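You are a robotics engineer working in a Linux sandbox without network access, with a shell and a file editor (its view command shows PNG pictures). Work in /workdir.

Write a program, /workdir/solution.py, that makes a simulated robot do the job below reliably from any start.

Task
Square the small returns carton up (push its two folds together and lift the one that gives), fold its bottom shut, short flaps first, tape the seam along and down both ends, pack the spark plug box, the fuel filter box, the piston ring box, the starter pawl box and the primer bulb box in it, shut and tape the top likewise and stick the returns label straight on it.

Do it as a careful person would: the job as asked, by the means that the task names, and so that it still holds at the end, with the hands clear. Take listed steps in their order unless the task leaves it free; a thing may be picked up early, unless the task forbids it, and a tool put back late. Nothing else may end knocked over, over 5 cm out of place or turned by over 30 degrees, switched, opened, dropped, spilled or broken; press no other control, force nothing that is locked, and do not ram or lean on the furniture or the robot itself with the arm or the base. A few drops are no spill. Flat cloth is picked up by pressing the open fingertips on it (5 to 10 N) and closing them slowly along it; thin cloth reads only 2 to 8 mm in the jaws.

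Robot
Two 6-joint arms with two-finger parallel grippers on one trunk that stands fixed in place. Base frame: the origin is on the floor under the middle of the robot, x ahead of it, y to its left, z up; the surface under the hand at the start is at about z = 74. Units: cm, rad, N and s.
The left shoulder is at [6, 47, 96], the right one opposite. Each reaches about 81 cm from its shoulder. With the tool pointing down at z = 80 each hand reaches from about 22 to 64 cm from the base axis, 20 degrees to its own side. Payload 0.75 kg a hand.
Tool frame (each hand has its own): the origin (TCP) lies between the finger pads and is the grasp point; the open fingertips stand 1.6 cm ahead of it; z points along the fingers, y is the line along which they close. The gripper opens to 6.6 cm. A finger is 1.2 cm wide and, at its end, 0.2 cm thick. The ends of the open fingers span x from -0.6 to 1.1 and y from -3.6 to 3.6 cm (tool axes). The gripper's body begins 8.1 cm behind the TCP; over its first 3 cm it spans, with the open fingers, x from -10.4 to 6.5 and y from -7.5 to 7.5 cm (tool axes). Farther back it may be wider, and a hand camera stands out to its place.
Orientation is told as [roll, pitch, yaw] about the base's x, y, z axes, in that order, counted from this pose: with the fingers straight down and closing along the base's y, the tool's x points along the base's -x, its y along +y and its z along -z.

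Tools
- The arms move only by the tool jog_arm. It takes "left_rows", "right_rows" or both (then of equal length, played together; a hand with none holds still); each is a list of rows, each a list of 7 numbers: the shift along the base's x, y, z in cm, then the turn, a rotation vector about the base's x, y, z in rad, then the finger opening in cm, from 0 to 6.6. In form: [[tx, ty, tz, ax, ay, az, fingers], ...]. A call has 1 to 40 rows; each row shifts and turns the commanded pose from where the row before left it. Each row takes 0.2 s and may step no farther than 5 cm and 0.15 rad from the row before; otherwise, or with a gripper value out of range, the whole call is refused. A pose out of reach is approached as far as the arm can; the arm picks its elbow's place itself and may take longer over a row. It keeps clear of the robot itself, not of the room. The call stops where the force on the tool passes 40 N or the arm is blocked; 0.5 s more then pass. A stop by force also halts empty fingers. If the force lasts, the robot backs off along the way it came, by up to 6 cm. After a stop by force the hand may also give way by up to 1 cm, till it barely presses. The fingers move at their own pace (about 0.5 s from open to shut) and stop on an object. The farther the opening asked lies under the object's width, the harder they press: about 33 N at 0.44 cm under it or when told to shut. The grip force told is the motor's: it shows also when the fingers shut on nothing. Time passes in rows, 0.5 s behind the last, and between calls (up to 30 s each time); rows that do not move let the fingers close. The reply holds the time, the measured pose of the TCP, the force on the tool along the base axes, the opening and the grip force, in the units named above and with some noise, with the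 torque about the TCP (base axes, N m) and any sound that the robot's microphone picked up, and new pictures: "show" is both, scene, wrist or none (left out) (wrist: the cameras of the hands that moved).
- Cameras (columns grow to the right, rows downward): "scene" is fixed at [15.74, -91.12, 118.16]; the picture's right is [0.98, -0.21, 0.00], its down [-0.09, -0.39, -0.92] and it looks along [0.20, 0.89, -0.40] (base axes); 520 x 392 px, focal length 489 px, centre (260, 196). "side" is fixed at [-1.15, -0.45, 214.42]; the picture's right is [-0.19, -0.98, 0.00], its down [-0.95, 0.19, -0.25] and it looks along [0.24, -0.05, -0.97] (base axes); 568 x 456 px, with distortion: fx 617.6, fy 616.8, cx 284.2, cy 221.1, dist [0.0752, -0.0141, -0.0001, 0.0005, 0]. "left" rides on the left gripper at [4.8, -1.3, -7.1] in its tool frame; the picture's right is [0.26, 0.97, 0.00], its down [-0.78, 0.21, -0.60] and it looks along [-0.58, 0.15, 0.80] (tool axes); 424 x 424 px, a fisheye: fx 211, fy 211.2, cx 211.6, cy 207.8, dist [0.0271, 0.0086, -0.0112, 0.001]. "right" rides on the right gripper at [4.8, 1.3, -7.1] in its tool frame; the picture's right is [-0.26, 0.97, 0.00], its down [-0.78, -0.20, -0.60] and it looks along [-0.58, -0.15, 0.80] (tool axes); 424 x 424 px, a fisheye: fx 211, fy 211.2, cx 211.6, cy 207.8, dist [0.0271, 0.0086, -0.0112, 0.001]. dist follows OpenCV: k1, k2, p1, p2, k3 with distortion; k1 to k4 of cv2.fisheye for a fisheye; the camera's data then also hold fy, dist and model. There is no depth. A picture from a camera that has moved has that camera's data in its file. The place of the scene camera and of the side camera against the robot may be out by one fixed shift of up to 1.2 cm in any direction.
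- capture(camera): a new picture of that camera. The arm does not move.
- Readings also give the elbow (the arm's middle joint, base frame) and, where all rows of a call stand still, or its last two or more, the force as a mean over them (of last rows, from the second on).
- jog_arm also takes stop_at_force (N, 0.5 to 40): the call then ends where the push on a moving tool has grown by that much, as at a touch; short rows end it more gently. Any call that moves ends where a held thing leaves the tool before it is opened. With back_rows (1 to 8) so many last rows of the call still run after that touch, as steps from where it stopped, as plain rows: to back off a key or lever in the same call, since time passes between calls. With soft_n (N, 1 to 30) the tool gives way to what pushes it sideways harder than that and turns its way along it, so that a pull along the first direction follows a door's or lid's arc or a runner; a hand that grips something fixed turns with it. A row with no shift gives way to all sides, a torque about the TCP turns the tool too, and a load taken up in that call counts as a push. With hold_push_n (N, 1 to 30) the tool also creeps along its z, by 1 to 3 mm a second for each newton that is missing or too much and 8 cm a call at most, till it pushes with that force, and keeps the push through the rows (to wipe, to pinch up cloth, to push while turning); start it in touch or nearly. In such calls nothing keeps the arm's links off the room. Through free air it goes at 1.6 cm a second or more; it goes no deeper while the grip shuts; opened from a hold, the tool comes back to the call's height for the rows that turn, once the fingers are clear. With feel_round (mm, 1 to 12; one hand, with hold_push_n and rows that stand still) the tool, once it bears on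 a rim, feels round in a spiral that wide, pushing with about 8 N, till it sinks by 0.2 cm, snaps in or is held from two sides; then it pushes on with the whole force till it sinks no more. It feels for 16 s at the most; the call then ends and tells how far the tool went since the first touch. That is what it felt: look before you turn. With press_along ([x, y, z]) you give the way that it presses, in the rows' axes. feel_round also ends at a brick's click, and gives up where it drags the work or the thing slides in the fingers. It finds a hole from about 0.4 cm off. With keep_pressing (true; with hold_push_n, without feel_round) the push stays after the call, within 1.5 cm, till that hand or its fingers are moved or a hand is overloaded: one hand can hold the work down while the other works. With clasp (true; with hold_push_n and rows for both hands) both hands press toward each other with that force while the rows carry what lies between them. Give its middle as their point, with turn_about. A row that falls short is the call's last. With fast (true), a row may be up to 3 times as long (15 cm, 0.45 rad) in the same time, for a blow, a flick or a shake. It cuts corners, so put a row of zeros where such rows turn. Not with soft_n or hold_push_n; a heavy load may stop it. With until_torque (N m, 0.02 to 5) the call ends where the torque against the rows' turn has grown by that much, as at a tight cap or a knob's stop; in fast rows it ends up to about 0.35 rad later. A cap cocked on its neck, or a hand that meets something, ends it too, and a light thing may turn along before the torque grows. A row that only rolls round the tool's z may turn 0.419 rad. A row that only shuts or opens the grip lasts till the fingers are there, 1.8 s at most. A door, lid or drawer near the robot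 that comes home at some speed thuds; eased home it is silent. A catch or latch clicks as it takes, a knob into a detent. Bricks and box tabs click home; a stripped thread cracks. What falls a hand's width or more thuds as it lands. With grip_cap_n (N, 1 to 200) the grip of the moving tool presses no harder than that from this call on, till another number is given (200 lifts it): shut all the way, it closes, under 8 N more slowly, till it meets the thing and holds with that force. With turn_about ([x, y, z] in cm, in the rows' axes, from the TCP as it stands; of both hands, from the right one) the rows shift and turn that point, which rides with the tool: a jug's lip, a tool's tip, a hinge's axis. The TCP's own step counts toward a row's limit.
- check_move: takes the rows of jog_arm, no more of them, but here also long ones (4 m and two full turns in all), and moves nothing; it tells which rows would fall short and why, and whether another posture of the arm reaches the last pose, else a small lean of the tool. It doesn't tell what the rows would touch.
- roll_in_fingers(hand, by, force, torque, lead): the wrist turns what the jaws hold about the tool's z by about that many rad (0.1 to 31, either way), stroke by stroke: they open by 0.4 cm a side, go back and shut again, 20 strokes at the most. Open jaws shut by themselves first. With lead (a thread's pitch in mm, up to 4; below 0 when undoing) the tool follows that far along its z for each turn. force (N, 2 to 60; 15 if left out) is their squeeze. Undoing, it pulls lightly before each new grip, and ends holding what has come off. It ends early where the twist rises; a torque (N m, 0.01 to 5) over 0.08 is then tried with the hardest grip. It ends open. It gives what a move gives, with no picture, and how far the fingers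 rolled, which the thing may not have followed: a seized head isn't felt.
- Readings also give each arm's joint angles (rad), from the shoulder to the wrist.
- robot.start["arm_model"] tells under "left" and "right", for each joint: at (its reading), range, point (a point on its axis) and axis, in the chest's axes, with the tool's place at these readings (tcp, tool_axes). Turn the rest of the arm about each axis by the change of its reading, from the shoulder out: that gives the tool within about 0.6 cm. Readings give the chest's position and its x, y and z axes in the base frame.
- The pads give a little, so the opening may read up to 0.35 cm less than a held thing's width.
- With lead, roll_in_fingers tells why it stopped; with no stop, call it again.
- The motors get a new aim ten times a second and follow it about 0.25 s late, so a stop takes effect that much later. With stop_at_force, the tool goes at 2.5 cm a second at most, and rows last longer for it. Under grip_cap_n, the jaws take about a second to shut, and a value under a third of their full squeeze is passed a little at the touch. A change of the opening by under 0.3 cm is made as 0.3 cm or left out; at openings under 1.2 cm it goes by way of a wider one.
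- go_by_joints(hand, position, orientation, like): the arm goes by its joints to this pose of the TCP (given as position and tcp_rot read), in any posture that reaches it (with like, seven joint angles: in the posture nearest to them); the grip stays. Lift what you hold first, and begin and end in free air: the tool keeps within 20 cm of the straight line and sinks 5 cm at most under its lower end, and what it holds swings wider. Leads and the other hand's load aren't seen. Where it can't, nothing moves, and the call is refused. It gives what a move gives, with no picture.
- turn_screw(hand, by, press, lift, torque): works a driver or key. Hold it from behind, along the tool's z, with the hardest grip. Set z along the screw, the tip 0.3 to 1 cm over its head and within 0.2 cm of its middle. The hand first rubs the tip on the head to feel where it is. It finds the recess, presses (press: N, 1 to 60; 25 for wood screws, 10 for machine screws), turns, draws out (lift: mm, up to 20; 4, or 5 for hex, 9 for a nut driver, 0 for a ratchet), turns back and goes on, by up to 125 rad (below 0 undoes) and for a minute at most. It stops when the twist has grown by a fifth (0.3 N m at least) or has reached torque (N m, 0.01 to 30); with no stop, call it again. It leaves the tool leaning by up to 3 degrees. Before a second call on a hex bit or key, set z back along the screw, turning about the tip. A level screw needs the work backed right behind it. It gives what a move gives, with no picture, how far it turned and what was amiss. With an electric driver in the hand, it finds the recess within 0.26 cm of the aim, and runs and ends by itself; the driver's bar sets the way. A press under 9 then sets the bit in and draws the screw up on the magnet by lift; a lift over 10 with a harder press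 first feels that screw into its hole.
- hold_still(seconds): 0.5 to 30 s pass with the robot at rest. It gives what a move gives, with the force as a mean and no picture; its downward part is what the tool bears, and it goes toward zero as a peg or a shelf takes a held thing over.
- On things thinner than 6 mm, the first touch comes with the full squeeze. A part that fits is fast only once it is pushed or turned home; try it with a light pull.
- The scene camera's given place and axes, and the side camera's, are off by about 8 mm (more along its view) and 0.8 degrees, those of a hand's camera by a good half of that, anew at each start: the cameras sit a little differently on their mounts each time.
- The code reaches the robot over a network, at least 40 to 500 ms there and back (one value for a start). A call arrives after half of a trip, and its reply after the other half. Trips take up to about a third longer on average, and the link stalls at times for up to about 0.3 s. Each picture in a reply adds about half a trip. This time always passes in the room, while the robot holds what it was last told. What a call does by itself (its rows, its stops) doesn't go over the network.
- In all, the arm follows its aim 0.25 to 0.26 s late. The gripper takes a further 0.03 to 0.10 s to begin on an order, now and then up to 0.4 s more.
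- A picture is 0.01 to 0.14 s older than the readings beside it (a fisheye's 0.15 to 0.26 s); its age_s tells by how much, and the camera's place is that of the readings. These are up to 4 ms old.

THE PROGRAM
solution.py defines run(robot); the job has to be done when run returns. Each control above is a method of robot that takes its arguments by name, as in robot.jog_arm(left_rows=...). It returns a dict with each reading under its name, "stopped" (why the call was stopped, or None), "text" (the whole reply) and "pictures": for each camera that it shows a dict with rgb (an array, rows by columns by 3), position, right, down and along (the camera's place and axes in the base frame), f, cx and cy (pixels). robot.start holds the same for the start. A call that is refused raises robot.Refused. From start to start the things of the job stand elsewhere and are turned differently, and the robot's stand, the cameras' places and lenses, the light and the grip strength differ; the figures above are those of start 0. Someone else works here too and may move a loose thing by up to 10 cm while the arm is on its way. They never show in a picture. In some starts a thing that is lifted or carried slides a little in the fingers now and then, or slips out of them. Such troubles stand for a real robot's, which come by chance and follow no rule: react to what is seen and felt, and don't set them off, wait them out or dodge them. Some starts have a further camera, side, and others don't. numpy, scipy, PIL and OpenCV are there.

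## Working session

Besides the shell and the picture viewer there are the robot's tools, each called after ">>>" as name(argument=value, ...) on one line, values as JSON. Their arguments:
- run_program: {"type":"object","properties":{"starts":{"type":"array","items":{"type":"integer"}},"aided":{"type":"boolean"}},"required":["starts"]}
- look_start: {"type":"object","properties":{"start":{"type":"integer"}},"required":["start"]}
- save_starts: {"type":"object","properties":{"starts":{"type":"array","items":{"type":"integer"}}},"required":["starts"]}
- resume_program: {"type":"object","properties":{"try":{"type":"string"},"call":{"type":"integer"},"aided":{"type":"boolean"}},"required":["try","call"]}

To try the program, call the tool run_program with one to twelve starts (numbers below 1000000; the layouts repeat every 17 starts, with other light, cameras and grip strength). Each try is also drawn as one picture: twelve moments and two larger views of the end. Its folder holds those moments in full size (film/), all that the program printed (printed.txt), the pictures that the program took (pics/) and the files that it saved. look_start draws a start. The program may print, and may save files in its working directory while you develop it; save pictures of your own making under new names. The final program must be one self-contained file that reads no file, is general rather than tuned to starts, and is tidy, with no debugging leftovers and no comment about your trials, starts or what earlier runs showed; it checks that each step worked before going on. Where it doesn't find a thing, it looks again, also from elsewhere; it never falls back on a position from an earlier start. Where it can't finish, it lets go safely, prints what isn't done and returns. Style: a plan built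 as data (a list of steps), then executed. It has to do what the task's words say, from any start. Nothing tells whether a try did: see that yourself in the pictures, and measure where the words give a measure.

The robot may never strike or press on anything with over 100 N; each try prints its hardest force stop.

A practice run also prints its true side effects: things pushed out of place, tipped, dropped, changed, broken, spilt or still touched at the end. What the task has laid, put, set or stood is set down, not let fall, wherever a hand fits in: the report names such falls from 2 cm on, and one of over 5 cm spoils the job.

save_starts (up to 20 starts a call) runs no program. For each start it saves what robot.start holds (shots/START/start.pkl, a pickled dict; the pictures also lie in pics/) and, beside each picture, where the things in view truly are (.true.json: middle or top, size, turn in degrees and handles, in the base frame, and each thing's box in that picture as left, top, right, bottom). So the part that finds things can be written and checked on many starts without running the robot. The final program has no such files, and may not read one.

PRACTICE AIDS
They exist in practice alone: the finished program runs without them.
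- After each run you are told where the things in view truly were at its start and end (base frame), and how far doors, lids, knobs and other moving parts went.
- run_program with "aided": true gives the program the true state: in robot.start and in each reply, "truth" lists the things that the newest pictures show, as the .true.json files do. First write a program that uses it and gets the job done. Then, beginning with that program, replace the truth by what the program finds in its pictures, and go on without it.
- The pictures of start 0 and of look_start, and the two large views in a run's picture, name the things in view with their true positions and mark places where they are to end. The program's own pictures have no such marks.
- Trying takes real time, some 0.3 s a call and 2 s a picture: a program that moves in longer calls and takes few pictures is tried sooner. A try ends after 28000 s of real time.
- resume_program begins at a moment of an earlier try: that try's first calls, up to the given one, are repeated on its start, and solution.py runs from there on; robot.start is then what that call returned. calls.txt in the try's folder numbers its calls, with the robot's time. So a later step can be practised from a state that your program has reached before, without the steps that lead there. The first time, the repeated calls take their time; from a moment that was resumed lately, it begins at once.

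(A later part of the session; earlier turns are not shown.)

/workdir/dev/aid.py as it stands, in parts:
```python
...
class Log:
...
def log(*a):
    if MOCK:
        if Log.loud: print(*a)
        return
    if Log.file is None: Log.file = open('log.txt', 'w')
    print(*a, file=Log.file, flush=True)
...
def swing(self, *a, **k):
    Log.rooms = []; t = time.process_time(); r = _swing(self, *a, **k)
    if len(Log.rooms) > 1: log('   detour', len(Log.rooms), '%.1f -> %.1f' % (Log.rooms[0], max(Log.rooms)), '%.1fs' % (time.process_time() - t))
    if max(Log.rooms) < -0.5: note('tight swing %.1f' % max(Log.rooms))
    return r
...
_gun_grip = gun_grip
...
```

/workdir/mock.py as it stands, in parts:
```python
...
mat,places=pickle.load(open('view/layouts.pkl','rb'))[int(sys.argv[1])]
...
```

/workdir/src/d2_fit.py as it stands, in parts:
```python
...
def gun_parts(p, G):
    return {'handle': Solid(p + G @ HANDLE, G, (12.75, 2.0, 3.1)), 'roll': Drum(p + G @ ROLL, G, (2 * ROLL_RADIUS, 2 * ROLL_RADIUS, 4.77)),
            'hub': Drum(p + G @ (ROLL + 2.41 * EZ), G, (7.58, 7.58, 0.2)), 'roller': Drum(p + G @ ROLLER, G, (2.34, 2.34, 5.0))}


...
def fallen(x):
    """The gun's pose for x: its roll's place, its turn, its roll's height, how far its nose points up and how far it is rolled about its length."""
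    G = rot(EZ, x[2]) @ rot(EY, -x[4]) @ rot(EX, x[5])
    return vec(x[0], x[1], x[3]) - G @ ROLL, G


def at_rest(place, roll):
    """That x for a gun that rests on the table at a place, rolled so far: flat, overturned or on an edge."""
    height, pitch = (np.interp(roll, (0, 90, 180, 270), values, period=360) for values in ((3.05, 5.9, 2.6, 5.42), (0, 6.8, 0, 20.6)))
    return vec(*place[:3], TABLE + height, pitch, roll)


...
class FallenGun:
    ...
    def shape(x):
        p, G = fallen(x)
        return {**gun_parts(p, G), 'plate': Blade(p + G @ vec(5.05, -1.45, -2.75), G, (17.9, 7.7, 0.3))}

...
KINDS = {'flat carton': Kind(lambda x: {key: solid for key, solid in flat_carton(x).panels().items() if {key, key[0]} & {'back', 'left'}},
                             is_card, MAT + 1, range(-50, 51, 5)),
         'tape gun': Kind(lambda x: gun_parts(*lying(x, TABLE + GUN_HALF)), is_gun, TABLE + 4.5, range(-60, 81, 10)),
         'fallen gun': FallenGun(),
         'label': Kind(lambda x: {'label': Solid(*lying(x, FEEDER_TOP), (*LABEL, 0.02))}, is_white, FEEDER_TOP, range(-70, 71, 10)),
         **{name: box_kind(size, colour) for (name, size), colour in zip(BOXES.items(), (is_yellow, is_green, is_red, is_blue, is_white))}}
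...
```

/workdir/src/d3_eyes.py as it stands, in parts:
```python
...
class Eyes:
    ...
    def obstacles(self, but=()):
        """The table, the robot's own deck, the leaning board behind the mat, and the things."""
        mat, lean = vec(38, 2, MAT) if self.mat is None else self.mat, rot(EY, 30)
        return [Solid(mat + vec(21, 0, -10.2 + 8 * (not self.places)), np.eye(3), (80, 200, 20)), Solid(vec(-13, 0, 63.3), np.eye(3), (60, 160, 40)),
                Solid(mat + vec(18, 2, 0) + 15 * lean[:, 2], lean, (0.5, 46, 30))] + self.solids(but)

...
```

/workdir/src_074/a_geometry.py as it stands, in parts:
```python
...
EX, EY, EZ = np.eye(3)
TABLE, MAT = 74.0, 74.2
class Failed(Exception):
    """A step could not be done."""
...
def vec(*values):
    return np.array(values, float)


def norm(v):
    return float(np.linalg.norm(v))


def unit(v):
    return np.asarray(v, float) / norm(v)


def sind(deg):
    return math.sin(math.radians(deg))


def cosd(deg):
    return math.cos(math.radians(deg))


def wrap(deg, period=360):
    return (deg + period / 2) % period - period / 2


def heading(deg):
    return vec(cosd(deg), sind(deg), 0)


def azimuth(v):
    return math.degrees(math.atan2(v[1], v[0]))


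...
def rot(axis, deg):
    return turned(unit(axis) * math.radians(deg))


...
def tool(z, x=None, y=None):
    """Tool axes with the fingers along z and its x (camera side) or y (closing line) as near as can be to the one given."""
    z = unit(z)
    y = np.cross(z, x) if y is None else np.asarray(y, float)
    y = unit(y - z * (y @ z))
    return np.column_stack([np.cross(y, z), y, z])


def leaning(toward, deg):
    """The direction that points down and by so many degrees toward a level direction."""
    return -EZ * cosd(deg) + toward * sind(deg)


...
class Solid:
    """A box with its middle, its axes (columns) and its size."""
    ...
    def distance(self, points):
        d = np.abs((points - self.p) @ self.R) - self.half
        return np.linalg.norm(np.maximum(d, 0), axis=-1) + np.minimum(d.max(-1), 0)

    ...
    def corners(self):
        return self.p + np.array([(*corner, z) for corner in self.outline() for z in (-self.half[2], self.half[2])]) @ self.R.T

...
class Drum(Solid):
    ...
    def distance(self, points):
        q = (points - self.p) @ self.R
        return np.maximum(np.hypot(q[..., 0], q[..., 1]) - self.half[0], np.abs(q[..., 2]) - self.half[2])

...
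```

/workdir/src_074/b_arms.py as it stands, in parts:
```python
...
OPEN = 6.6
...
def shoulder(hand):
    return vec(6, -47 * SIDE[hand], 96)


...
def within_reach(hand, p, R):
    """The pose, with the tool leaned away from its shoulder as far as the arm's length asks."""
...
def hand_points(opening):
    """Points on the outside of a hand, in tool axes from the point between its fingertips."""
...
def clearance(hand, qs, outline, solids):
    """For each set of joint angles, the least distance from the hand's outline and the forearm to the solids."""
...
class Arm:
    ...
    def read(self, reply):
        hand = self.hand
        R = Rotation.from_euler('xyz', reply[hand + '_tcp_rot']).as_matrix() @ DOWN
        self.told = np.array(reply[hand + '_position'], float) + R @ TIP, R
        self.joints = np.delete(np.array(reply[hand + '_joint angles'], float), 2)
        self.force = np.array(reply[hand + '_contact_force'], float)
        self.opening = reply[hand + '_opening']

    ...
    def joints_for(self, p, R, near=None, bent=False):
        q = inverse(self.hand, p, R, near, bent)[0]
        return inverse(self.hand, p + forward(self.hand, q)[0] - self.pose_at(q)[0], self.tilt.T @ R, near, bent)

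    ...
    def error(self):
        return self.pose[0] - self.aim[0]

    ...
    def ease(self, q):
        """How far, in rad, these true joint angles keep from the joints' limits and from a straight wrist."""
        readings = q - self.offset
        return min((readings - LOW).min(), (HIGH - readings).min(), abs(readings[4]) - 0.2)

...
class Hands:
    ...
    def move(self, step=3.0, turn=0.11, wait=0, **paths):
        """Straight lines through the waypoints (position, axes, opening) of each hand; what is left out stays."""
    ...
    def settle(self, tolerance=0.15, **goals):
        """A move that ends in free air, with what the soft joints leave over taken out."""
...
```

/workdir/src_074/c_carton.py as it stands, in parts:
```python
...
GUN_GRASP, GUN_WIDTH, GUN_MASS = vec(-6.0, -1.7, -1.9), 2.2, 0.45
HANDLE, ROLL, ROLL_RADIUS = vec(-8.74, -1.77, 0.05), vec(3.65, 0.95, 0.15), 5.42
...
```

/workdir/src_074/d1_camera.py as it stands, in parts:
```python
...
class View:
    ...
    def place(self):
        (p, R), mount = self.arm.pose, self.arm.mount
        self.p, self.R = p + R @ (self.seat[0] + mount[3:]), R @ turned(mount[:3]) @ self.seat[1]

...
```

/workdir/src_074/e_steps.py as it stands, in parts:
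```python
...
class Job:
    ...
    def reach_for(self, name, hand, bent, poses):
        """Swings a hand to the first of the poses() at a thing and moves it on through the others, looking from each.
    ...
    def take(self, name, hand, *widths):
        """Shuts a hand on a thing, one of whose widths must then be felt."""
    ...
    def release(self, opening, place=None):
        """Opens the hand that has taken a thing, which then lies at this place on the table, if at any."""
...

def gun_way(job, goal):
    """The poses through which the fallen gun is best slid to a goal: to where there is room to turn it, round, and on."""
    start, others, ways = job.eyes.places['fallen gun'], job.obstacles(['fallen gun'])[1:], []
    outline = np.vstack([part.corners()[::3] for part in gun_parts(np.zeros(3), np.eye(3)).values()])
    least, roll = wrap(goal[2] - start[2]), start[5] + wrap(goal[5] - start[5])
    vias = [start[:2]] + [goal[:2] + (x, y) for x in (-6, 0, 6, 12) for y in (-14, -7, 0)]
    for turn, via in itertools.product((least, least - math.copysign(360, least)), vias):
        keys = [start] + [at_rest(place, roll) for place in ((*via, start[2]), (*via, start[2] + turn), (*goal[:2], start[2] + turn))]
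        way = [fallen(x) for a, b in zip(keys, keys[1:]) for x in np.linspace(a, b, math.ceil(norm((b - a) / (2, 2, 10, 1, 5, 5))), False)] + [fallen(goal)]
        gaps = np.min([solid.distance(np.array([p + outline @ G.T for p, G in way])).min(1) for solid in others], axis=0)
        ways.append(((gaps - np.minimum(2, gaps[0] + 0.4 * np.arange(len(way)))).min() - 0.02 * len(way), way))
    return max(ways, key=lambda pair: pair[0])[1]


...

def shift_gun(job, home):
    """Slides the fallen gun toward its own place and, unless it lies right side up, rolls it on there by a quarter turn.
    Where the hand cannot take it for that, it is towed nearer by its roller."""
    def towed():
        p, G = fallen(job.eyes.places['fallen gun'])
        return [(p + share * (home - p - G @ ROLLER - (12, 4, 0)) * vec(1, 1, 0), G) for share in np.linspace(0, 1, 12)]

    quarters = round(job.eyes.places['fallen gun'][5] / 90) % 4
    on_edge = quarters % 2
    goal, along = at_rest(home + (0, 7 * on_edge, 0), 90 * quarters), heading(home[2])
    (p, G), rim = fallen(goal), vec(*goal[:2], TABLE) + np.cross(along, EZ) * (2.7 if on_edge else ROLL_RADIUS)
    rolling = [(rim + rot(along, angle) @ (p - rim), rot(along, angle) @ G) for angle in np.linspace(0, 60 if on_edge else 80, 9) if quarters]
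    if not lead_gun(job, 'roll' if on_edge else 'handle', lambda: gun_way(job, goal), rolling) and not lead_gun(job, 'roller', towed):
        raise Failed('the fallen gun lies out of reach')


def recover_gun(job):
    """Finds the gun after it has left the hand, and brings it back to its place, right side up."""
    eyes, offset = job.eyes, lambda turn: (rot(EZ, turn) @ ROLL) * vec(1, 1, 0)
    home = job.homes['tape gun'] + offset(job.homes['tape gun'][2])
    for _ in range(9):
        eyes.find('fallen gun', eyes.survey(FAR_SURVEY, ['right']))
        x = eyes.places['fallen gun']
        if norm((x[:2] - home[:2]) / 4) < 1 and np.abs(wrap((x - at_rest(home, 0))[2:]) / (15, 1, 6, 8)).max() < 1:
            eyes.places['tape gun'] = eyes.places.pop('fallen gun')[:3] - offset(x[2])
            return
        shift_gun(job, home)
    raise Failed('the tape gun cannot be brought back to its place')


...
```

```bash
cd /workdir && cat src/d3_eyes.py && grep -n "class FallenGun" -A75 src/d2_fit.py; grep -n "def gun_parts" -B3 -A50 src/d2_fit.py src/d1_camera.py | head -120
```

```text
# ---------------------------------------------------------------- looking

# Poses from which both hands look at the mat: the way and lean of the fingers, their spin, their distance, and whether the wrist is bent back.
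TOUR = ((35, 40, 0, 26, False), (110, 25, -60, 26, False), (95, 55, 30, 34, False),
        (95, 55, -150, 34, True), (35, 40, -120, 26, True), (35, 40, 90, 26, True))
# Poses from which the right hand looks over its side of the table: the place, and the way and lean of the fingers. The left hand mirrors them.
SURVEY = (((36, -35, 100), EY, 8), ((50, -33, 97), EX, 8))
WIDER_SURVEY = (((42, -18, 104), EX, 8), ((30, -42, 95), EX, 8), ((48, -44, 95), EY, 8))
FAR_SURVEY = (((44, -24, 104), EX, 18), ((50, -35, 106), EX, 8), ((41, -44, 103), EX, 12), ((62, -32, 106), EX, 35))
WORKSPACE = vec(14, -64), vec(96, 64)
SEEN = 0.35  # the share of its edges by which a thing counts as seen


class Eyes:
    """Finds the things in the pictures of the hands' cameras, and keeps where they were last seen."""

    def __init__(self, hands):
        self.hands = hands
        self.mat = None
        self.places = {}

    def views(self, *hands):
        H = self.hands
        return [View(H[hand], H[HANDS[hand == 'left']], H.call('capture', camera=hand)['pictures'][hand]) for hand in hands or HANDS]

    def survey(self, poses, hands=HANDS):
        views = []
        for place, way, lean in poses:
            mirrors = {hand: vec(1, SIDE[hand], 1) for hand in hands}
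            self.hands.swing(**{hand: (place * mirror, tool(leaning(way * mirror, lean), x=-EX), OPEN) for hand, mirror in mirrors.items()})
            views += self.views(*hands)
        return views

    def calibrate(self):
        """Looks at the mat from many poses to learn how the arms and cameras are off, and tells all that was seen."""
        views = []
        for middle in (vec(42, 0, MAT), vec(39, 3, MAT)):
            for way, lean, spin, distance, bent in TOUR:
                fingers = {hand: leaning(heading(SIDE[hand] * way), lean) for hand in HANDS}
                self.hands.swing(bent=bent, **{hand: (middle - distance * z, rot(z, SIDE[hand] * spin) @ tool(z, x=-EZ), OPEN) for hand, z in fingers.items()})
                views += self.views()
            views += self.survey(SURVEY)
            flaws, mat, misfit = calibrate(views)
            if misfit < 0.3:
                break
        else:
            raise Failed('the mat is not seen well enough')
        self.mat = mat
        for hand in HANDS:
            self.hands[hand].adopt(flaws[hand])
        for view in views:
            view.other.calibrate(flaws[view.other.hand])
            view.mask()
        return views

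    def solids(self, but=()):
        """The things on the table, as they were last seen."""
        solids = [solid for name, x in self.places.items() if name not in but for solid in KINDS[name].shape(x).values()]
        if 'label' in self.places and 'label' not in but:
            p, R = lying(self.places['label'], (TABLE + FEEDER_TOP) / 2)
            solids.append(Solid(p + 2.6 * R[:, 0], R, (12, 12, FEEDER_TOP - TABLE)))
        return solids

    def obstacles(self, but=()):
        """The table, the robot's own deck, the leaning board behind the mat, and the things."""
        mat, lean = vec(38, 2, MAT) if self.mat is None else self.mat, rot(EY, 30)
        return [Solid(mat + vec(21, 0, -10.2 + 8 * (not self.places)), np.eye(3), (80, 200, 20)), Solid(vec(-13, 0, 63.3), np.eye(3), (60, 160, 40)),
                Solid(mat + vec(18, 2, 0) + 15 * lean[:, 2], lean, (0.5, 46, 30))] + self.solids(but)

    def spot(self, name, views, near=None):
        """Looks for a thing in these pictures, near a place or all over the table, and notes where it lies. Tells whether it is there."""
        low, high = WORKSPACE if near is None else (near[:2] - 16, near[:2] + 16)
        skip = self.solids(but=[name]) + [Solid(self.mat, np.eye(3), (31, 41, 1))] * (KINDS[name].colour is is_green)
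        x, support = KINDS[name].find(views, low, high, skip)
        if support > SEEN:
            self.places[name] = x
        return support > SEEN

    def find(self, name, views=()):
        """Finds a thing in the pictures given, or else looks round for it."""
        if views and self.spot(name, views):
            return
        views = self.survey(SURVEY)
        if not self.spot(name, views) and not self.spot(name, views + self.survey(WIDER_SURVEY)):
            raise Failed('the %s is not to be seen' % name)

    def still_there(self, name, *hands):
        """Looks at a thing again and notes where it is now. Tells whether it lay about where it was thought to."""
        views, old = self.views(*hands), self.places[name]
        x, support = KINDS[name].refit(views, old, 0.6)
        if support <= SEEN:  # a close picture may have a colour cast
            x, support = KINDS[name].refit(views, old, 0.6, is_anything)
        if support > SEEN:
            self.places[name] = x
        elif not self.spot(name, views, old):
            self.find(name)
            return False
        new = self.places[name]
        return norm((new - old)[:2]) < 1.5 and abs(wrap(new[2] - old[2])) < 12

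    def redness(self, hand, *patches):
        """How red, against green, each of these patches of points is in a hand's picture."""
        view, = self.views(hand)
        return [np.median(shades(sample(view.tone, view.project(points)))[1]) for points in patches]

    def carton(self, c, flaps):
        """Finds the standing carton and the angles of these flaps: where it is thought to be, then round that place, then from elsewhere."""
        views = self.views()
        for reach, poses, enough in ((0, (), 0.3), (8, (), 0.27), (12, SURVEY[:1], 0.22)):
            views += self.survey(poses)
            found, support = find_carton(views, c, flaps, reach)
            if support > enough:
                return found
        raise Failed('the carton is not to be seen standing on the mat')

    def rather(self, other, c):
        """Whether the carton looks more like this other one than as it is thought to be."""
        views = self.views()
        return refit_carton(views, other)[1] > refit_carton(views, c)[1] + 0.04

    def held_gun(self, held, around):
        """How the gun lies in the right hand."""
        for _ in range(2):
            found, support = find_held_gun(self.views(), self.hands['right'].pose, held, around)
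            if support > 0.22:
                return found
        raise Failed('the tape gun is not to be seen in the hand')

    def held_label(self, way):
        """How far the label in the left hand is shifted to the left and turned."""
        aside, turn, support = find_held_label(self.views('right'), self.hands['left'].pose[0], way)
        if support < SEEN:
            raise Failed('the label is not to be seen in the hand')
        return aside, turn

    def feeder_empty(self, x):
        """Whether the feeder's dark top shows where the white label lay."""
        (view,), (p, R) = self.views('left'), lying(x, FEEDER_TOP)
        light, top = shades(view.tone)[0], np.array([p + R @ vec(along, aside, 0) for along in range(-1, 6) for aside in range(-3, 4)])
        return np.percentile(sample(light, view.project(top)), 40) < np.percentile(light, 95) - 0.3

    def label(self, x, height):
        """The label's place and turn, if it lies flat near x at this height."""
        model = lambda x: {'label': Solid(*lying(x, height), (*LABEL, 0.02))}
        x, support, _ = best_fit(self.views(), model, [x + turn * EZ for turn in (0, -12, 12)], (1, 1, 6), is_white, SEEN)
        return x if support > SEEN else None

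    def packed(self, hand, c, name):
        """Whether a box is seen at its place on the carton's floor."""
        model = lambda x: {**c.panels(), name: Solid(*lying(x, FLOOR + BOXES[name][2] / 2), BOXES[name])}
        colour = lambda tone: np.maximum(KINDS[name].colour(tone), 1 - is_card(tone))
        return fit(self.views(hand), model, self.places[name], (0.6, 0.6, 7), colour, [name])[1] > 0.2

    @staticmethod
    def taped(views, c, end):
        """Which spots of the seam are taped, from its middle toward an end (-1 or 1) and down the wall there."""
        way = end * c.seam
        spots = [(c.top + s * way, way, EZ) for s in (np.arange(6) + 0.5) * LONG / 12]
        spots += [(c.top + (LONG / 2 + BOARD) * way - h * EZ, EZ, way) for h in (1.1, 2.8, 4.2)]
        return [max(tape_contrast(view, *spot) for view in views) > 0.07 for spot in spots]


198:class FallenGun:
199-    """How the gun looks in any pose on the table. It is searched for by its red handle."""
200-
201-    colour = staticmethod(is_red)
202-
203-    @staticmethod
204-    def shape(x):
205-        p, G = fallen(x)
206-        return {**gun_parts(p, G), 'plate': Blade(p + G @ vec(5.05, -1.45, -2.75), G, (17.9, 7.7, 0.3))}
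207-
208-    def fit(self, views, x, doubt=1.0, colour=None):
209-        return fit(views, self.shape, x, doubt * vec(0.8, 0.8, 4, 0.5, 4, 8), colour or is_gun, ['handle', 'roll', 'hub', 'roller'], (1, 0.5, 0.25, 0.1))
210-
211-    def refit(self, *arguments):
212-        return self.fit(*arguments)[:2]
213-
214-    def find(self, views, low, high, skip):
215-        fits, handle_down = [], [at_rest((0, 0, 0), roll) for roll in range(0, 360, 30)]
216-        handle_up = [[vec(0, 0, 0, TABLE + ROLL_RADIUS, pitch, 270)] for pitch in (4, -11, -26, -41, -54)]
217-        for rests in (handle_down, *handle_up):
218-            bar, height = Solid(np.zeros(3), np.eye(3), (12 * cosd(rests[0][4]), 2.6, 3)), self.shape(rests[0])['handle'].p[2]
219-            for (*middle, turn), score in search(views, is_red, [bar], height, low, high, range(0, 180, 6), 3, skip):
220-                for more, rest in itertools.product((0, -15, 15, 180, 165, 195), rests if score > 0.25 else ()):
221-                    x = rest + (0, 0, turn + more, 0, 0, 0)
222-                    x[:2] = middle + (fallen(x)[1] @ (ROLL - HANDLE))[:2]
223-                    fits.append(self.fit(views, x))
224-        explained = lambda result: (result[1] - 0.15) * result[2]
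225-        fits = [self.fit(views, x, 0.7) for x, _, _ in sorted(fits, key=explained)[-4:]]
226-        return max(fits, key=explained, default=(None, 0))[:2]
227-
228-
229-KINDS = {'flat carton': Kind(lambda x: {key: solid for key, solid in flat_carton(x).panels().items() if {key, key[0]} & {'back', 'left'}},
230-                             is_card, MAT + 1, range(-50, 51, 5)),
231-         'tape gun': Kind(lambda x: gun_parts(*lying(x, TABLE + GUN_HALF)), is_gun, TABLE + 4.5, range(-60, 81, 10)),
232-         'fallen gun': FallenGun(),
233-         'label': Kind(lambda x: {'label': Solid(*lying(x, FEEDER_TOP), (*LABEL, 0.02))}, is_white, FEEDER_TOP, range(-70, 71, 10)),
234-         **{name: box_kind(size, colour) for (name, size), colour in zip(BOXES.items(), (is_yellow, is_green, is_red, is_blue, is_white))}}
235-
236-
237-def refit_carton(views, c, loose=2):
238-    x, support, _ = fit(views, lambda x: placed(c, x).panels(), vec(*c.p[:2], 0, c.angle), (1.2, 1.2, 7, loose), is_card, rounds=(0.15,))
239-    return placed(c, x), support
240-
241-
242-def find_carton(views, c, flaps, reach=0):
243-    """The standing carton within some cm of where it is thought to be, with the angles of these flaps, and the share of its edges that are seen."""
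244-    loose = 8 if max(c.flaps.values()) < 45 else 2
245-    steady = [key for key in c.panels() if key not in flaps]
246-    shifts = sorted(itertools.product(range(-reach, reach + 1, 4), repeat=2), key=norm)
247-    changes = (0, 0), (-16, 0), (16, 0), (0, -2 * loose), (0, 2 * loose), (-35, 0), (35, 0)
248-    starts = [vec(*c.p[:2], 0, c.angle) + (*shift, *change) for change in changes for shift in shifts]
249-    x = best_fit(views, lambda x: placed(c, x).panels(), starts, (1.2, 1.2, 7, loose), is_card, 0.35, steady)[0]
250-    c = placed(c, x)
251-    for flap in flaps:
252-        angles = [c.flaps[flap] + d for d in range(-96, 13, 12) if -45 < c.flaps[flap] + d] + [0]
253-        tries = [fit(views, lambda x: folded(c, flap, x[0]).panels(), [angle], [5], is_card, [flap], (1, 0.3)) for angle in angles]
254-        angle = max(tries, key=lambda result: (result[1] - 0.15) * result[2] - 0.1 * abs(result[0][0] - c.flaps[flap]))[0][0]
255-        c = folded(c, flap, angle)
256-    return refit_carton(views, c, loose)
257-
258-
259-def find_held_gun(views, pose, held, around):
260-    """How the gun lies in the hand at this pose, near how it is thought to, and the share of its edges that are seen."""
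261-    def in_hand(x):
262-        turn = turned(np.radians(x[3:]))
263-        return x[:3] + turn @ held[0], turn @ held[1]
264-
265-    def model(x):
266-        roller, G = in_hand(x)
267-        G = pose[1] @ G
268-        return {**gun_parts(pose[0] + pose[1] @ roller - G @ ROLLER, G), **around}
269-
270-    def pivoted(turn, slide):
271-        return vec(*((rot(EY, turn) - np.eye(3)) @ held[0] + slide), 0, turn, 0)
272-
273-    slides = 0 * EX, 1.3 * EZ, 1.3 * EX, 2.6 * EZ, -1.3 * EX, 2.6 * EX
src/d2_fit.py-151-    return moved
src/d2_fit.py-152-
src/d2_fit.py-153-
src/d2_fit.py:154:def gun_parts(p, G):
src/d2_fit.py-155-    return {'handle': Solid(p + G @ HANDLE, G, (12.75, 2.0, 3.1)), 'roll': Drum(p + G @ ROLL, G, (2 * ROLL_RADIUS, 2 * ROLL_RADIUS, 4.77)),
src/d2_fit.py-156-            'hub': Drum(p + G @ (ROLL + 2.41 * EZ), G, (7.58, 7.58, 0.2)), 'roller': Drum(p + G @ ROLLER, G, (2.34, 2.34, 5.0))}
src/d2_fit.py-157-
src/d2_fit.py-158-
src/d2_fit.py-159-def lying(x, height):
src/d2_fit.py-160-    return vec(x[0], x[1], height), rot(EZ, x[2])
src/d2_fit.py-161-
src/d2_fit.py-162-
src/d2_fit.py-163-def fallen(x):
src/d2_fit.py-164-    """The gun's pose for x: its roll's place, its turn, its roll's height, how far its nose points up and how far it is rolled about its length."""
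src/d2_fit.py-165-    G = rot(EZ, x[2]) @ rot(EY, -x[4]) @ rot(EX, x[5])
src/d2_fit.py-166-    return vec(x[0], x[1], x[3]) - G @ ROLL, G
src/d2_fit.py-167-
src/d2_fit.py-168-
src/d2_fit.py-169-def at_rest(place, roll):
src/d2_fit.py-170-    """That x for a gun that rests on the table at a place, rolled so far: flat, overturned or on an edge."""
src/d2_fit.py-171-    height, pitch = (np.interp(roll, (0, 90, 180, 270), values, period=360) for values in ((3.05, 5.9, 2.6, 5.42), (0, 6.8, 0, 20.6)))
src/d2_fit.py-172-    return vec(*place[:3], TABLE + height, pitch, roll)
src/d2_fit.py-173-
src/d2_fit.py-174-
src/d2_fit.py-175-class Kind:
src/d2_fit.py-176-    """How a thing looks as it lies at x (its place and turn): its solids, its colour, its top's height and the turns that it may have."""
src/d2_fit.py-177-
src/d2_fit.py-178-    def __init__(self, shape, colour, height, turns, printed=False):
src/d2_fit.py-179-        self.shape, self.colour, self.height, self.turns = shape, colour, height, turns
src/d2_fit.py-180-        self.rim = (lambda tone: np.maximum(colour(tone), 0.7 * is_white(tone))) if printed else colour
src/d2_fit.py-181-
src/d2_fit.py-182-    def refit(self, views, x, doubt=1.0, colour=None):
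src/d2_fit.py-183-        spread = vec(0.6, 0.6, min(9, 40 / max(solid.half.max() for solid in self.shape(x).values())))
src/d2_fit.py-184-        return fit(views, self.shape, x, spread * doubt, colour or self.rim)[:2]
src/d2_fit.py-185-
src/d2_fit.py-186-    def find(self, views, low, high, skip):
src/d2_fit.py-187-        """Searches the table between two corners: the thing's place and turn, and the share of its edges that are seen."""
src/d2_fit.py-188-        solids = list(self.shape(np.zeros(3)).values())
src/d2_fit.py-189-        fits = [(*self.refit(views, vec(*x[:2], turn)), score) for x, score in search(views, self.colour, solids, self.height, low, high, self.turns, skip=skip)
src/d2_fit.py-190-                for turn in (x[2], *(turn for turn in self.turns if turn % 30 == 0)) if score > 0.1]
src/d2_fit.py-191-        return max(fits, key=lambda result: result[1] + result[2] / 2, default=(None, 0))[:2]
src/d2_fit.py-192-
src/d2_fit.py-193-
src/d2_fit.py-194-def box_kind(size, colour):
src/d2_fit.py-195-    return Kind(lambda x: {'box': Solid(*lying(x, TABLE + size[2] / 2), size)}, colour, TABLE + size[2] - 0.3, range(0, 180, 15), True)
src/d2_fit.py-196-
src/d2_fit.py-197-
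src/d2_fit.py-198-class FallenGun:
src/d2_fit.py-199-    """How the gun looks in any pose on the table. It is searched for by its red handle."""
src/d2_fit.py-200-
src/d2_fit.py-201-    colour = staticmethod(is_red)
src/d2_fit.py-202-
src/d2_fit.py-203-    @staticmethod
src/d2_fit.py-204-    def shape(x):
```

```bash
cd /workdir && cat dev/drop.py; cat mk.sh; cat dry.sh; sed -n 265,300p dev/aid.py; sed -n 138,166p src/e_steps.py; sed -n 836,870p src/e_steps.py
```

```text
def drop_test(job):
    H, rng = job.hands, np.random.default_rng(int(abs(job.eyes.mat[0] * 1000)) % 1000 + SEED)
    for phase in list(rng.permutation(['rear', 'reared', 'aloft', 'show', 'wall', 'top', 'between']))[:DROPS]:
        take_gun(job); home = job.taken.place; roller = Roller(job); end = SEAM_END
        if phase in ('wall', 'top'): hold_seam(job)
        if phase == 'rear': H.move(right=[rearing(job, home, s) for s in np.linspace(1, rng.uniform(0.3, 0.8), 5)], step=1.5, turn=0.06)
        if phase in ('aloft', 'between', 'show', 'wall', 'top'):
            H['right'].load = GUN_MASS, job.held[0] * 0.45; H.move(right=gun_aloft(job, home), step=2, turn=0.06)
        if phase == 'between': H.move(right=between(H['right'].aim, roller.pose(-end - 5, 6, -15), 0.5), step=2.5, turn=0.08)
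        if phase in ('show', 'wall', 'top'): H.move(right=roller.pose(-end - 5, 6, -15), step=2, turn=0.06)
        if phase == 'wall': H.move(right=roller.pose(-end - 4, -2, -50), step=2, turn=0.06)
        if phase == 'top': H.move(right=roller.pose(rng.uniform(-10, 2), 3, -7), step=2, turn=0.06)
        log('-- DROP', phase, Log.calls); Log.notes.append('|| ' + phase)
        job.release(3.0); H.call('hold_still', seconds=1.5)
        for k in range(3):
            try:
                stand_back(job); recover_gun(job); job.park('right'); job.look(); turn_carton(job, SEAM); break
            except Failed as e: note('F', str(e)[:40])
        else: raise Failed('not recovered')
        log('-- RECOVERED', Log.calls)
PLAN[7] = ('drop', 1, drop_test)
SEED, DROPS = 0, 3
NOTE_LENGTH = 1200
#!/bin/bash
# ./mk.sh STOP [TRACE] [TRUE_GUN] [extra files]: the practice build
stop=$1; trace=${2:-0}; gun=${3:-0}; shift 3
cat src/[a-f]*.py "$@" dev/aid.py > solution.py
echo "STOP, TRACE, TRUE_GUN = '$stop', $trace, $gun" >> solution.py
for l in ${@:-1 2 3 4 5 6 7 8 9 10 11}; do echo $l; done | xargs -P 2 -I{} sh -c 'echo "{}: $(python mock.py {} 2>&1 | tail -4 | sed -E "s/[a-z0-9]+\[lim1\.[0-9]\] //g")"'
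        if TRUE_GUN and t is not None:
            if self.spot(name, views): x = self.places[name]
        else: _find(self, name, views); x = self.places[name]
    except Failed as e: err = e
    Log.looks.append(dict(kind='fallen', step=Log.step, views=ns, found=x, true=t, raw=T.get('red tape gun'), places=dict(self.places)))
    log('   FALLEN', x, 'true', t, '%.0fs' % (time.process_time() - t0), T.get('red tape gun'))
    ok = t is not None and x is not None and np.abs(gun_off(x, t) / (1.2, 1.2, 7, 1, 8, 12)).max() < 1
    Log.notes.append('unseen' if t is None else ','.join('%.0f' % v for v in t) + 'X' * (not ok))
    if TRUE_GUN and t is not None and not ok: self.places[name] = t; err = None
    if err: raise err
Eyes.find = find
_gun_grip = gun_grip
def gun_grip(job, poses, edge):
    t = time.process_time(); r = _gun_grip(job, poses, edge); log('   grip', edge, r and (r[0], 'of', len(poses), r[1][0], r[1][1][:, 2], r[2]), '%.1fs' % (time.process_time() - t)); return r


def slide_carton(job):
    """Both hands press on the flat carton and slide it to a place on the mat where they have room beside its folds."""
    H, eyes = job.hands, job.eyes
    middle, solids = vec(max(job.spot[0], eyes.mat[0] - 3), eyes.mat[1] - 1.5, 0), eyes.solids(but=['flat carton'])
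    merit = lambda place: min(Opening(place).room(solids), 1.5) - 0.12 * norm((place - middle)[:2])
    goal = max((middle + (x, y, 0) for x in (-1.5, 0, 1.5, 3) for y in range(-3, 5)), key=merit)

    def on_top(place, height):
        p, n = vec(*place[:2], MAT + 1 + height), heading(place[2] + 90)
        return {hand: (p - SIDE[hand] * 11 * n, tool(leaning(SIDE[hand] * n, 25), x=-SIDE[hand] * n), OPEN) for hand in HANDS}

    for attempt in range(5):
        job.park()
        eyes.still_there('flat carton')
        place = eyes.places['flat carton']
        if norm((place - goal)[:2]) < 3 and abs(place[2]) < 4 + attempt and merit(place) > merit(goal) - 0.4 - 0.3 * attempt:
            return
        H.swing(**on_top(place, 8))
        H.move(**on_top(place, 1))
        H.move(**on_top(place, -0.5 - 0.2 * attempt), step=0.6, wait=2)
        H.move(**on_top(goal, -0.5 - 0.2 * attempt), step=0.7, turn=0.03, wait=1)
        H.move(**on_top(goal, 8))
        eyes.places['flat carton'] = goal
    raise Failed('the flat carton does not slide')


def push_folds(job):
    eyes.find(name, eyes.views())


def pack_box(job, name):
    """Takes a box and sets it down in its slot on the carton's floor, or beside it where another box is in the way."""
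    H, eyes, c, size, (s, t) = job.hands, job.eyes, job.carton, BOXES[name], SLOTS[name]
    if name not in eyes.places:
        find_box(job, name)
    if not c.surrounds(eyes.places[name]):
        tilt, inside = fetch_box(job, name)
        hand, far, slot = job.taken.hand, np.sign(t) * c.across, c.p + s * c.seam + t * c.across
        R = rot(c.across, 3.3 * s) @ tool(leaning(far, tilt), x=-far)
        at = vec(*slot[:2], FLOOR + size[2] / 2 + abs(sind(3.3 * s)) * size[1] / 2 + 0.3) - R @ inside
        way_out = [within_reach(hand, at + 3.5 * EZ - back * R[:, 2], R) for back in (1, 9, 18)]
        H.swing(**{hand: way_out[2]})
        H.settle(**{hand: way_out[1]})
        for aside in vec(0, 1, -1, 0)[:, None] * np.sign(s) * c.seam:
            H.move(**{hand: [(way_out[0][0] + aside, way_out[0][1]), (at + aside, R)]}, step=1.2, wait=1)
            if H[hand].error[2] < 1.0:
                break
        if not job.holds():
            raise Failed('the %s has left the hand' % name)
        if aside.any() and size[2] > 3:
            H.move(**{hand: (at, R)}, step=0.5, wait=1)
        job.release(job.taken.width + 0.9, vec(*(H[hand].aim[0] + R @ inside)[:2], azimuth(c.across)))
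        H.move(**{hand: way_out}, step=2, wait=1)
        if not eyes.packed(hand, c, name) and eyes.spot(name, eyes.survey(SURVEY)) and not c.surrounds(eyes.places[name]):
            raise Failed('the %s lies outside the carton' % name)
    job.park()
    job.look()
    del eyes.places[name]


# ---------------------------------------------------------------- the label
```

```bash
cd /workdir && cp -r src src_076 && cat > dev/e20.py <<'EOF'
import re
s = open('src/e_steps.py').read()
a, b = s.index('def gun_way(job, goal):'), s.index('def recover_gun(job):')
new = '''def gun_room(job, poses):
    """By how much the fallen gun, on its way through these poses, keeps more than its due distance from the things and the table's edge."""
    outline = np.vstack([part.corners()[::3] for part in gun_parts(np.zeros(3), np.eye(3)).values()])
    others = job.obstacles(['fallen gun'])[1:] + [Solid(job.eyes.mat - (TABLE_EDGE + 50) * EY, np.eye(3), (200, 100, 60))]
    gaps = np.min([solid.distance(np.array([p + outline @ G.T for p, G in poses])).min(1) for solid in others], axis=0)
    return (gaps - np.minimum(2, gaps[0] + 0.4 * np.arange(len(poses)))).min()


def gun_poses(*keys):
    """The fallen gun's poses in small steps through these places."""
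    steps = [x for a, b in zip(keys, keys[1:]) for x in np.linspace(a, b, math.ceil(norm((b - a) / (2, 2, 10, 1, 5, 10))), False)]
    return [fallen(x) for x in (*steps, keys[-1])]


def gun_way(job, goal):
    """The poses through which the fallen gun is best slid to a goal: to where there is room to turn it, round, and on."""
    start = job.eyes.places['fallen gun']
    least, roll = wrap(goal[2] - start[2]), start[5] + wrap(goal[5] - start[5])
    vias = [start[:2]] + [goal[:2] + (x, y) for x in (-6, 0, 6, 12) for y in (-14, -7, 0)]
    ways = [gun_poses(start, *(at_rest(place, roll) for place in ((*via, start[2]), (*via, start[2] + turn), (*goal[:2], start[2] + turn))))
            for turn in (least, least - math.copysign(360, least)) for via in vias]
    return max(ways, key=lambda way: gun_room(job, way) - 0.02 * len(way))


def joints_through(arm, poses, bent):
    """The arm's joint angles for as many of these poses as it gets through, one after the other, with ease."""
    qs = []
    for pose in poses:
        q, margin = arm.joints_for(*pose, qs[-1] if qs else None, bent and not qs)
        if min(margin, arm.ease(q)) < 0.03 or qs and np.abs(q - qs[-1]).max() > 0.7:
            break
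        qs.append(q)
    return qs


def gun_grip(job, poses):
    """How the hand best takes the fallen gun's handle from above to lead it through these poses, if it gets far enough at all.
    Tells how many of them it gets through, the hand's pose in the gun's axes and the bend of its wrist."""
    (p, G), others, options = poses[0], job.obstacles(['fallen gun'])[1:], []
    parts, down = KINDS['fallen gun'].shape(job.eyes.places['fallen gun']), -np.sign(G[2, 2]) * G[:, 2]
    for along, lean, side, bent in itertools.product((2.7, -0.5, -4), (0, -20, 20, -40, 40), (-1, 1), (False, True)):
        at, R = parts['handle'].p + along * G[:, 0] + 1.2 * down, tool(rot(G[:, 1], lean) @ down, y=side * G[:, 1])
        inside = G.T @ (at - p), G.T @ R
        qs = joints_through(job.hands['right'], [(at - 8 * R[:, 2], R)] + [(a + A @ inside[0], A @ inside[1]) for a, A in poses], bent)
        if len(qs) > 1 and clearance('right', qs[:2], hand_points(5), [parts['roll'], parts['plate']]).min() > 0:
            count = np.argmin(np.r_[clearance('right', qs, hand_points(5)[::2], others) > 0.3, False]) - 1
            options += [(count - abs(lean) / 40 - norm(at - p) / 8 - bent / 2, count, inside, bent)] * int(count >= min(6, len(poses)))
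    return max(options, key=lambda option: option[0], default=())[1:]


def lead_gun(job, home):
    """Takes the flat gun by its handle and slides it as far as can be toward its own place. If it gets there overturned, it is rolled on
    to its edge. Tells whether the hand could get at the handle."""
    def hand_at(pose, back=0):
        return pose[0] + pose[1] @ (inside[0] - back * inside[1][:, 2]), pose[1] @ inside[1]

    H, overturned, along = job.hands, cosd(job.eyes.places['fallen gun'][5]) < 0, heading(home[2])
    goal = at_rest(home, 180 * overturned)
    (p, G), rim = fallen(goal), vec(*goal[:2], TABLE) + ROLL_RADIUS * np.cross(along, EZ)
    rolling = [(rim + rot(along, angle) @ (p - rim), rot(along, angle) @ G) for angle in range(0, 81, 10) if overturned]
    grip = gun_grip(job, gun_way(job, goal) + rolling)
    if not grip:
        return False
    count, inside, bent = grip
    if job.reach_for('fallen gun', 'right', bent, lambda: [(*hand_at(fallen(job.eyes.places['fallen gun']), 8), OPEN)]):
        poses = gun_way(job, goal)
        poses = poses[:count] + rolling * int(count > len(poses) + 6)
        H.settle(right=(*hand_at(poses[0], 3.5), 5), step=1.5)
        H.move(right=hand_at(poses[0]), step=1.0, wait=1)
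        job.take('fallen gun', 'right', GUN_WIDTH)
        H.move(right=[hand_at(pose) for pose in poses], step=1.2, turn=0.07, wait=1)
        job.release(OPEN)
        p, R = H['right'].aim
        H.move(right=[(p - 5 * R[:, 2],), within_reach('right', p - 6 * R[:, 2] + 6 * EZ, R)], step=2)
    return True


def fingertips_at_gun(job, strokes):
    """Brings the shut fingertips to the start of the best of these strokes (merit, start, shift) that the hand can make. Tells its shift."""
    H, others, options = job.hands, job.obstacles(['fallen gun']), []
    gun = KINDS['fallen gun'].shape(job.eyes.places['fallen gun']).values()
    for (merit, start, shift), lean, aside, spin in itertools.product(strokes, (10, 25, 40, 55), (0, -45, 45), (0, -90, 90)):
        z = leaning(heading(azimuth(start - shoulder('right')) + aside), lean)
        R = rot(z, spin) @ tool(z, x=-EZ)
        qs = joints_through(H['right'], [(start + move, R) for move in (6 * EZ, 0, shift / 3, shift / 1.5, shift, shift + 6 * EZ)], False)
        if len(qs) == 6:
            room = min(clearance('right', qs, hand_points(0), others).min(), clearance('right', qs[:2], hand_points(0), gun).min(), 1)
            options += [(merit + 3 * room - lean / 50 - abs(spin) / 300, start, shift, R)] * int(room > 0)
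    if not options:
        raise Failed('the fallen gun lies out of reach')
    _, start, shift, R = max(options, key=lambda option: option[0])
    H.swing(right=(start + 6 * EZ, R, 0))
    H.settle(right=(start,), step=1.0)
    return shift


def tip_gun(job):
    """Pushes the gun that stands on its edge over: on to its right side, if there is room for that."""
    x, strokes = job.eyes.places['fallen gun'], []
    for side in (1, -1):
        way = side * unit(fallen(x)[1][:, 2] * vec(-1, -1, 0))
        flat = at_rest((*x[:2] + 8 * way[:2], x[2]), x[5] + wrap(90 - 90 * side - x[5]))
        merit = 2 * side + 1.5 * min(0, gun_room(job, gun_poses(x, flat)) + 2)
        strokes += [(merit, vec(*x[:2], x[3] + up) - off * way, (off + 4) * way) for off in (4.5, 6, 8) for up in (3, 4.2)]
    job.hands.shift(right=fingertips_at_gun(job, strokes), step=0.6)
    job.hands.shift(right=6 * EZ)


def drag_gun(job, home):
    """Presses the fingertips on the flat gun's roll and drags it so that its handle comes nearer to where that belongs."""
    H, x, strokes = job.hands, job.eyes.places['fallen gun'], []
    handle, goal = (KINDS['fallen gun'].shape(place)['handle'].p for place in (x, at_rest(home, 0)))
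    for shift in (length * heading(way) for length in (6, 12, 18) for way in range(0, 360, 20)):
        merit = gun_room(job, gun_poses(x, x + (*shift, 0, 0, 0))) - 0.3 * norm(handle + shift - goal)
        strokes.append((merit, vec(*x[:2], x[3] + 4.2) + 2 * unit(shift), shift))
    shift = fingertips_at_gun(job, sorted(strokes, key=lambda stroke: stroke[0])[-8:])
    for _ in range(6):
        H.move(right=(H['right'].aim[0] - 0.7 * EZ,), wait=1)
        if H['right'].error[2] > 0.9:
            break
    H.shift(right=shift, step=0.8)
    H.shift(right=8 * EZ)


'''
s = s[:a] + new + s[b:]
s = s.replace('''            return
        shift_gun(job, home)
    raise Failed('the tape gun cannot''', '''            return
        if abs(sind(x[5])) > 0.7:
            tip_gun(job)
        elif not lead_gun(job, home):
            drag_gun(job, home)
    raise Failed('the tape gun cannot''')
open('src/e_steps.py', 'w').write(s)
s = open('src/d3_eyes.py').read()
s = s.replace("WORKSPACE = vec(14, -64), vec(96, 64)\n", "WORKSPACE = vec(14, -64), vec(96, 64)\nTABLE_EDGE = 58  # how far the table reaches to the right of the mat's middle\n")
open('src/d3_eyes.py', 'w').write(s)
s = open('dev/aid.py').read()
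a = s.index('_gun_grip = gun_grip'); b = s.index('\n', s.index("t = time.process_time(); r = _gun_grip"))
s = s[:a] + '''_gun_grip = gun_grip
def gun_grip(job, poses):
    t = time.process_time(); r = _gun_grip(job, poses); log('   grip', r and (r[0], 'of', len(poses), r[1][0], r[1][1][:, 2], r[2]), '%.1fs' % (time.process_time() - t))
    Log.notes.append('lead%d/%d' % (r[0], len(poses)) if r else 'drag'); return r
_fingertips = fingertips_at_gun
def fingertips_at_gun(job, strokes):
    t = time.process_time(); r = _fingertips(job, strokes); log('   stroke', job.hands['right'].aim[0], job.hands['right'].aim[1][:, 2], r, '%.1fs' % (time.process_time() - t))
    Log.notes.append('by%.0f,%.0f' % tuple(r[:2])); return r''' + s[b:]
open('dev/aid.py', 'w').write(s)
EOF
python dev/e20.py && grep -n "def true_rest" -A14 dev/aid.py; grep -n "def gun_off" -A6 dev/aid.py; sed -n 258,266p dev/aid.py; cat mock.py | head -80
```

```text
249:def true_rest(T):
250-    t = T.get('red tape gun')
251-    if not t or 'handles' not in t: return None
252-    out = []; c = np.array(t['centre'], float)
253-    for roll in range(0, 360, 45):
254-        G = true_gun(T, fallen(at_rest((0, 0, t['yaw']), roll))[1])[1]; e = Rotation.from_matrix(G).as_euler('ZYX', degrees=True); m = c + Log.shift + G @ ROLL
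255-        out.append((norm(c + G @ vec(-9.34, -1.7, 0) - t['handles'][0]) + abs(math.degrees(math.acos(np.clip(G[2, 2], -1, 1))) - t['tilt']) / 10, roll, vec(m[0], m[1], e[0], m[2], -e[1], e[2])))
256-    return min(out)[2]
257-def gun_off(x, t): return vec(*(x - t)[:2], *wrap((x - t)[2:]))
258-_find = Eyes.find
259-def find(self, name, views=()):
260-    if name != 'fallen gun': return _find(self, name, views)
261-    ns = list(Log.views)[-4:]; T = {}; err = x = None
262-    for n in ns: T.update(Log.views[n]['truth'])
263-    t = true_rest(T); t0 = time.process_time()
257:def gun_off(x, t): return vec(*(x - t)[:2], *wrap((x - t)[2:]))
258-_find = Eyes.find
259-def find(self, name, views=()):
260-    if name != 'fallen gun': return _find(self, name, views)
261-    ns = list(Log.views)[-4:]; T = {}; err = x = None
262-    for n in ns: T.update(Log.views[n]['truth'])
263-    t = true_rest(T); t0 = time.process_time()
_find = Eyes.find
def find(self, name, views=()):
    if name != 'fallen gun': return _find(self, name, views)
    ns = list(Log.views)[-4:]; T = {}; err = x = None
    for n in ns: T.update(Log.views[n]['truth'])
    t = true_rest(T); t0 = time.process_time()
    try:
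        if TRUE_GUN and t is not None:
            if self.spot(name, views): x = self.places[name]
"""kinematic dry run of solution.py:  python mock.py LAYOUT [v]"""
import sys,pickle,glob,numpy as np,os
from scipy.spatial.transform import Rotation as Rot
import solution as S
from solution import *
S.MOCK=True; S.Log.loud=len(sys.argv)>2
mat,places=pickle.load(open('view/layouts.pkl','rb'))[int(sys.argv[1])]
S.calibrate=lambda views:({h:FLAWS*0 for h in HANDS},mat,0.1)
def spot(self,name,views,near=None): self.places[name]=places[name]; return True
Eyes.spot=spot; Eyes.find=lambda self,name,views=():spot(self,name,views)
W={}; rolls=[0]
_take=Job.take
def take(self,name,hand,*w): W[hand]=w[len(w)//2]; _take(self,name,hand,*w)
Job.take=take
_rel=Job.release
def rel(self,*a): W.clear(); _rel(self,*a)
Job.release=rel
_roll=S.roll_tape
def roll(job): _roll(job); rolls[0]+=1
S.roll_tape=roll
def taped(views,c,end):
    n=rolls[0]-2*(c.up>0); return [n>=(1 if end<0 else 2)]*9
Eyes.taped=staticmethod(taped)
Eyes.rather=lambda self,o,c: Log.step[:3]=='tap' and Log.job.carton.flaps['front',c.up]<80
Eyes.held_label=lambda self,way:(0,0); Eyes.packed=lambda *a:True
Eyes.label=lambda self,x,h: x; Eyes.feeder_empty=lambda *a: True
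_row_to = Arm.row_to
def row_to(self, q, grip):
    def low(k, v): Log.near[k] = min(Log.near.get(k, 99), v)
    h = self.hand; p, R = forward(h, q); e, w, _ = links(h, q); hp=hand_points(grip)
    pts = p + hp @ R.T; back = pts[hp[:, 2] < -6]; E=Log.job.eyes
    low('lim', 10 * min((q - LOW).min(), (HIGH - q).min())+.5); low('reach', 60.8 - norm(w - shoulder(h))); low('sh', 14 - weight_moments(h, q, self.load)[1])
    if E.places:
        for n,s in zip(('table','plat','board'),E.obstacles()): low(n, min(s.distance(back).min(), s.distance(np.array([e, (e + w) / 2, w])).min() - 3))
        for n,x in E.places.items():
            if n!='flat carton' and Log.step[:4] not in n and not (n=='tape gun' and Log.step[:3]=='tap') and not (n=='label' and 'label' in Log.step):
                low(n[:5],min(s.distance(pts).min() for s in E.solids(but=[k for k in E.places if k!=n])))
                c=Log.job.carton
    o = Log.hands['left' if h == 'right' else 'right']; op = o.aim[0] + hand_points(o.grip)[::2] @ o.aim[1].T
    low('hands', np.linalg.norm(pts[::2, None] - op, axis=-1).min())
    return _row_to(self, q, grip)
Arm.row_to = row_to
class R:
    class Refused(Exception): pass
    def __init__(s):
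        s.start=pickle.load(open('shots/%s/start.pkl'%sys.argv[1],'rb')); s.t=0
        s.q={h:np.delete(np.array(s.start[h+'_joint angles']),2) for h in S.HANDS}; s.g={h:6.6 for h in S.HANDS}; s.c=None
    def reply(s):
        r=dict(time=s.t,stopped=None,text='',pictures={})
        for h in S.HANDS:
            p,M=S.forward(h,s.q[h]); w=W.get(h,0)
            r.update({h+'_position':p-M@S.TIP,h+'_tcp_rot':Rot.from_matrix(M@S.DOWN).as_euler('xyz'),h+'_joint angles':np.insert(s.q[h],2,0),h+'_contact_force':[0,0,0],h+'_opening':max(w,s.g[h]),h+'_gripper_force':0,h+'_moment':[0,0,0]})
        return r
    def jog_arm(s,**k):
        A=S.Log.hands
        if s.c is None: s.c={h:S.inverse(h,*S.Log.sent0[h],s.q[h])[0] for h in S.HANDS}
        for h in S.HANDS:
            for row in k.get(h+'_rows',[]):
                assert np.linalg.norm(row[:3])<=5 and np.linalg.norm(row[3:6])<=0.15 and 0<=row[6]<=6.6,row
                p,M=S.forward(h,s.c[h]); M2=Rot.from_rotvec(row[3:6]).as_matrix()@M
                s.c[h]=S.inverse(h,p-M@S.TIP+row[:3]+M2@S.TIP,M2,s.c[h])[0]; s.g[h]=row[6]
                m=S.weight_moments(h,s.q[h],A[h].load); b=0.92*(S.FRICTION+S.LOADED*abs(m)); z=s.c[h]+S.SAG*m; s.q[h]=np.clip(s.q[h],z-b,z+b)
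        s.t+=0.5+0.2*len(k.get('left_rows',k.get('right_rows'))); r=s.reply()
        if Log.step[:3]=='tap': r['text']='heard: rip'
        return r
    def go_by_joints(s,hand,position,orientation,like):
        if s.c is None: s.c={h:S.inverse(h,*S.Log.sent0[h],s.q[h])[0] for h in S.HANDS}
        s.c[hand]=np.delete(np.array(like),2); s.q[hand]=s.c[hand].copy(); return s.reply()
    def hold_still(s,seconds): s.t+=seconds; return s.reply()
if __name__=='__main__': S.run(R())
```

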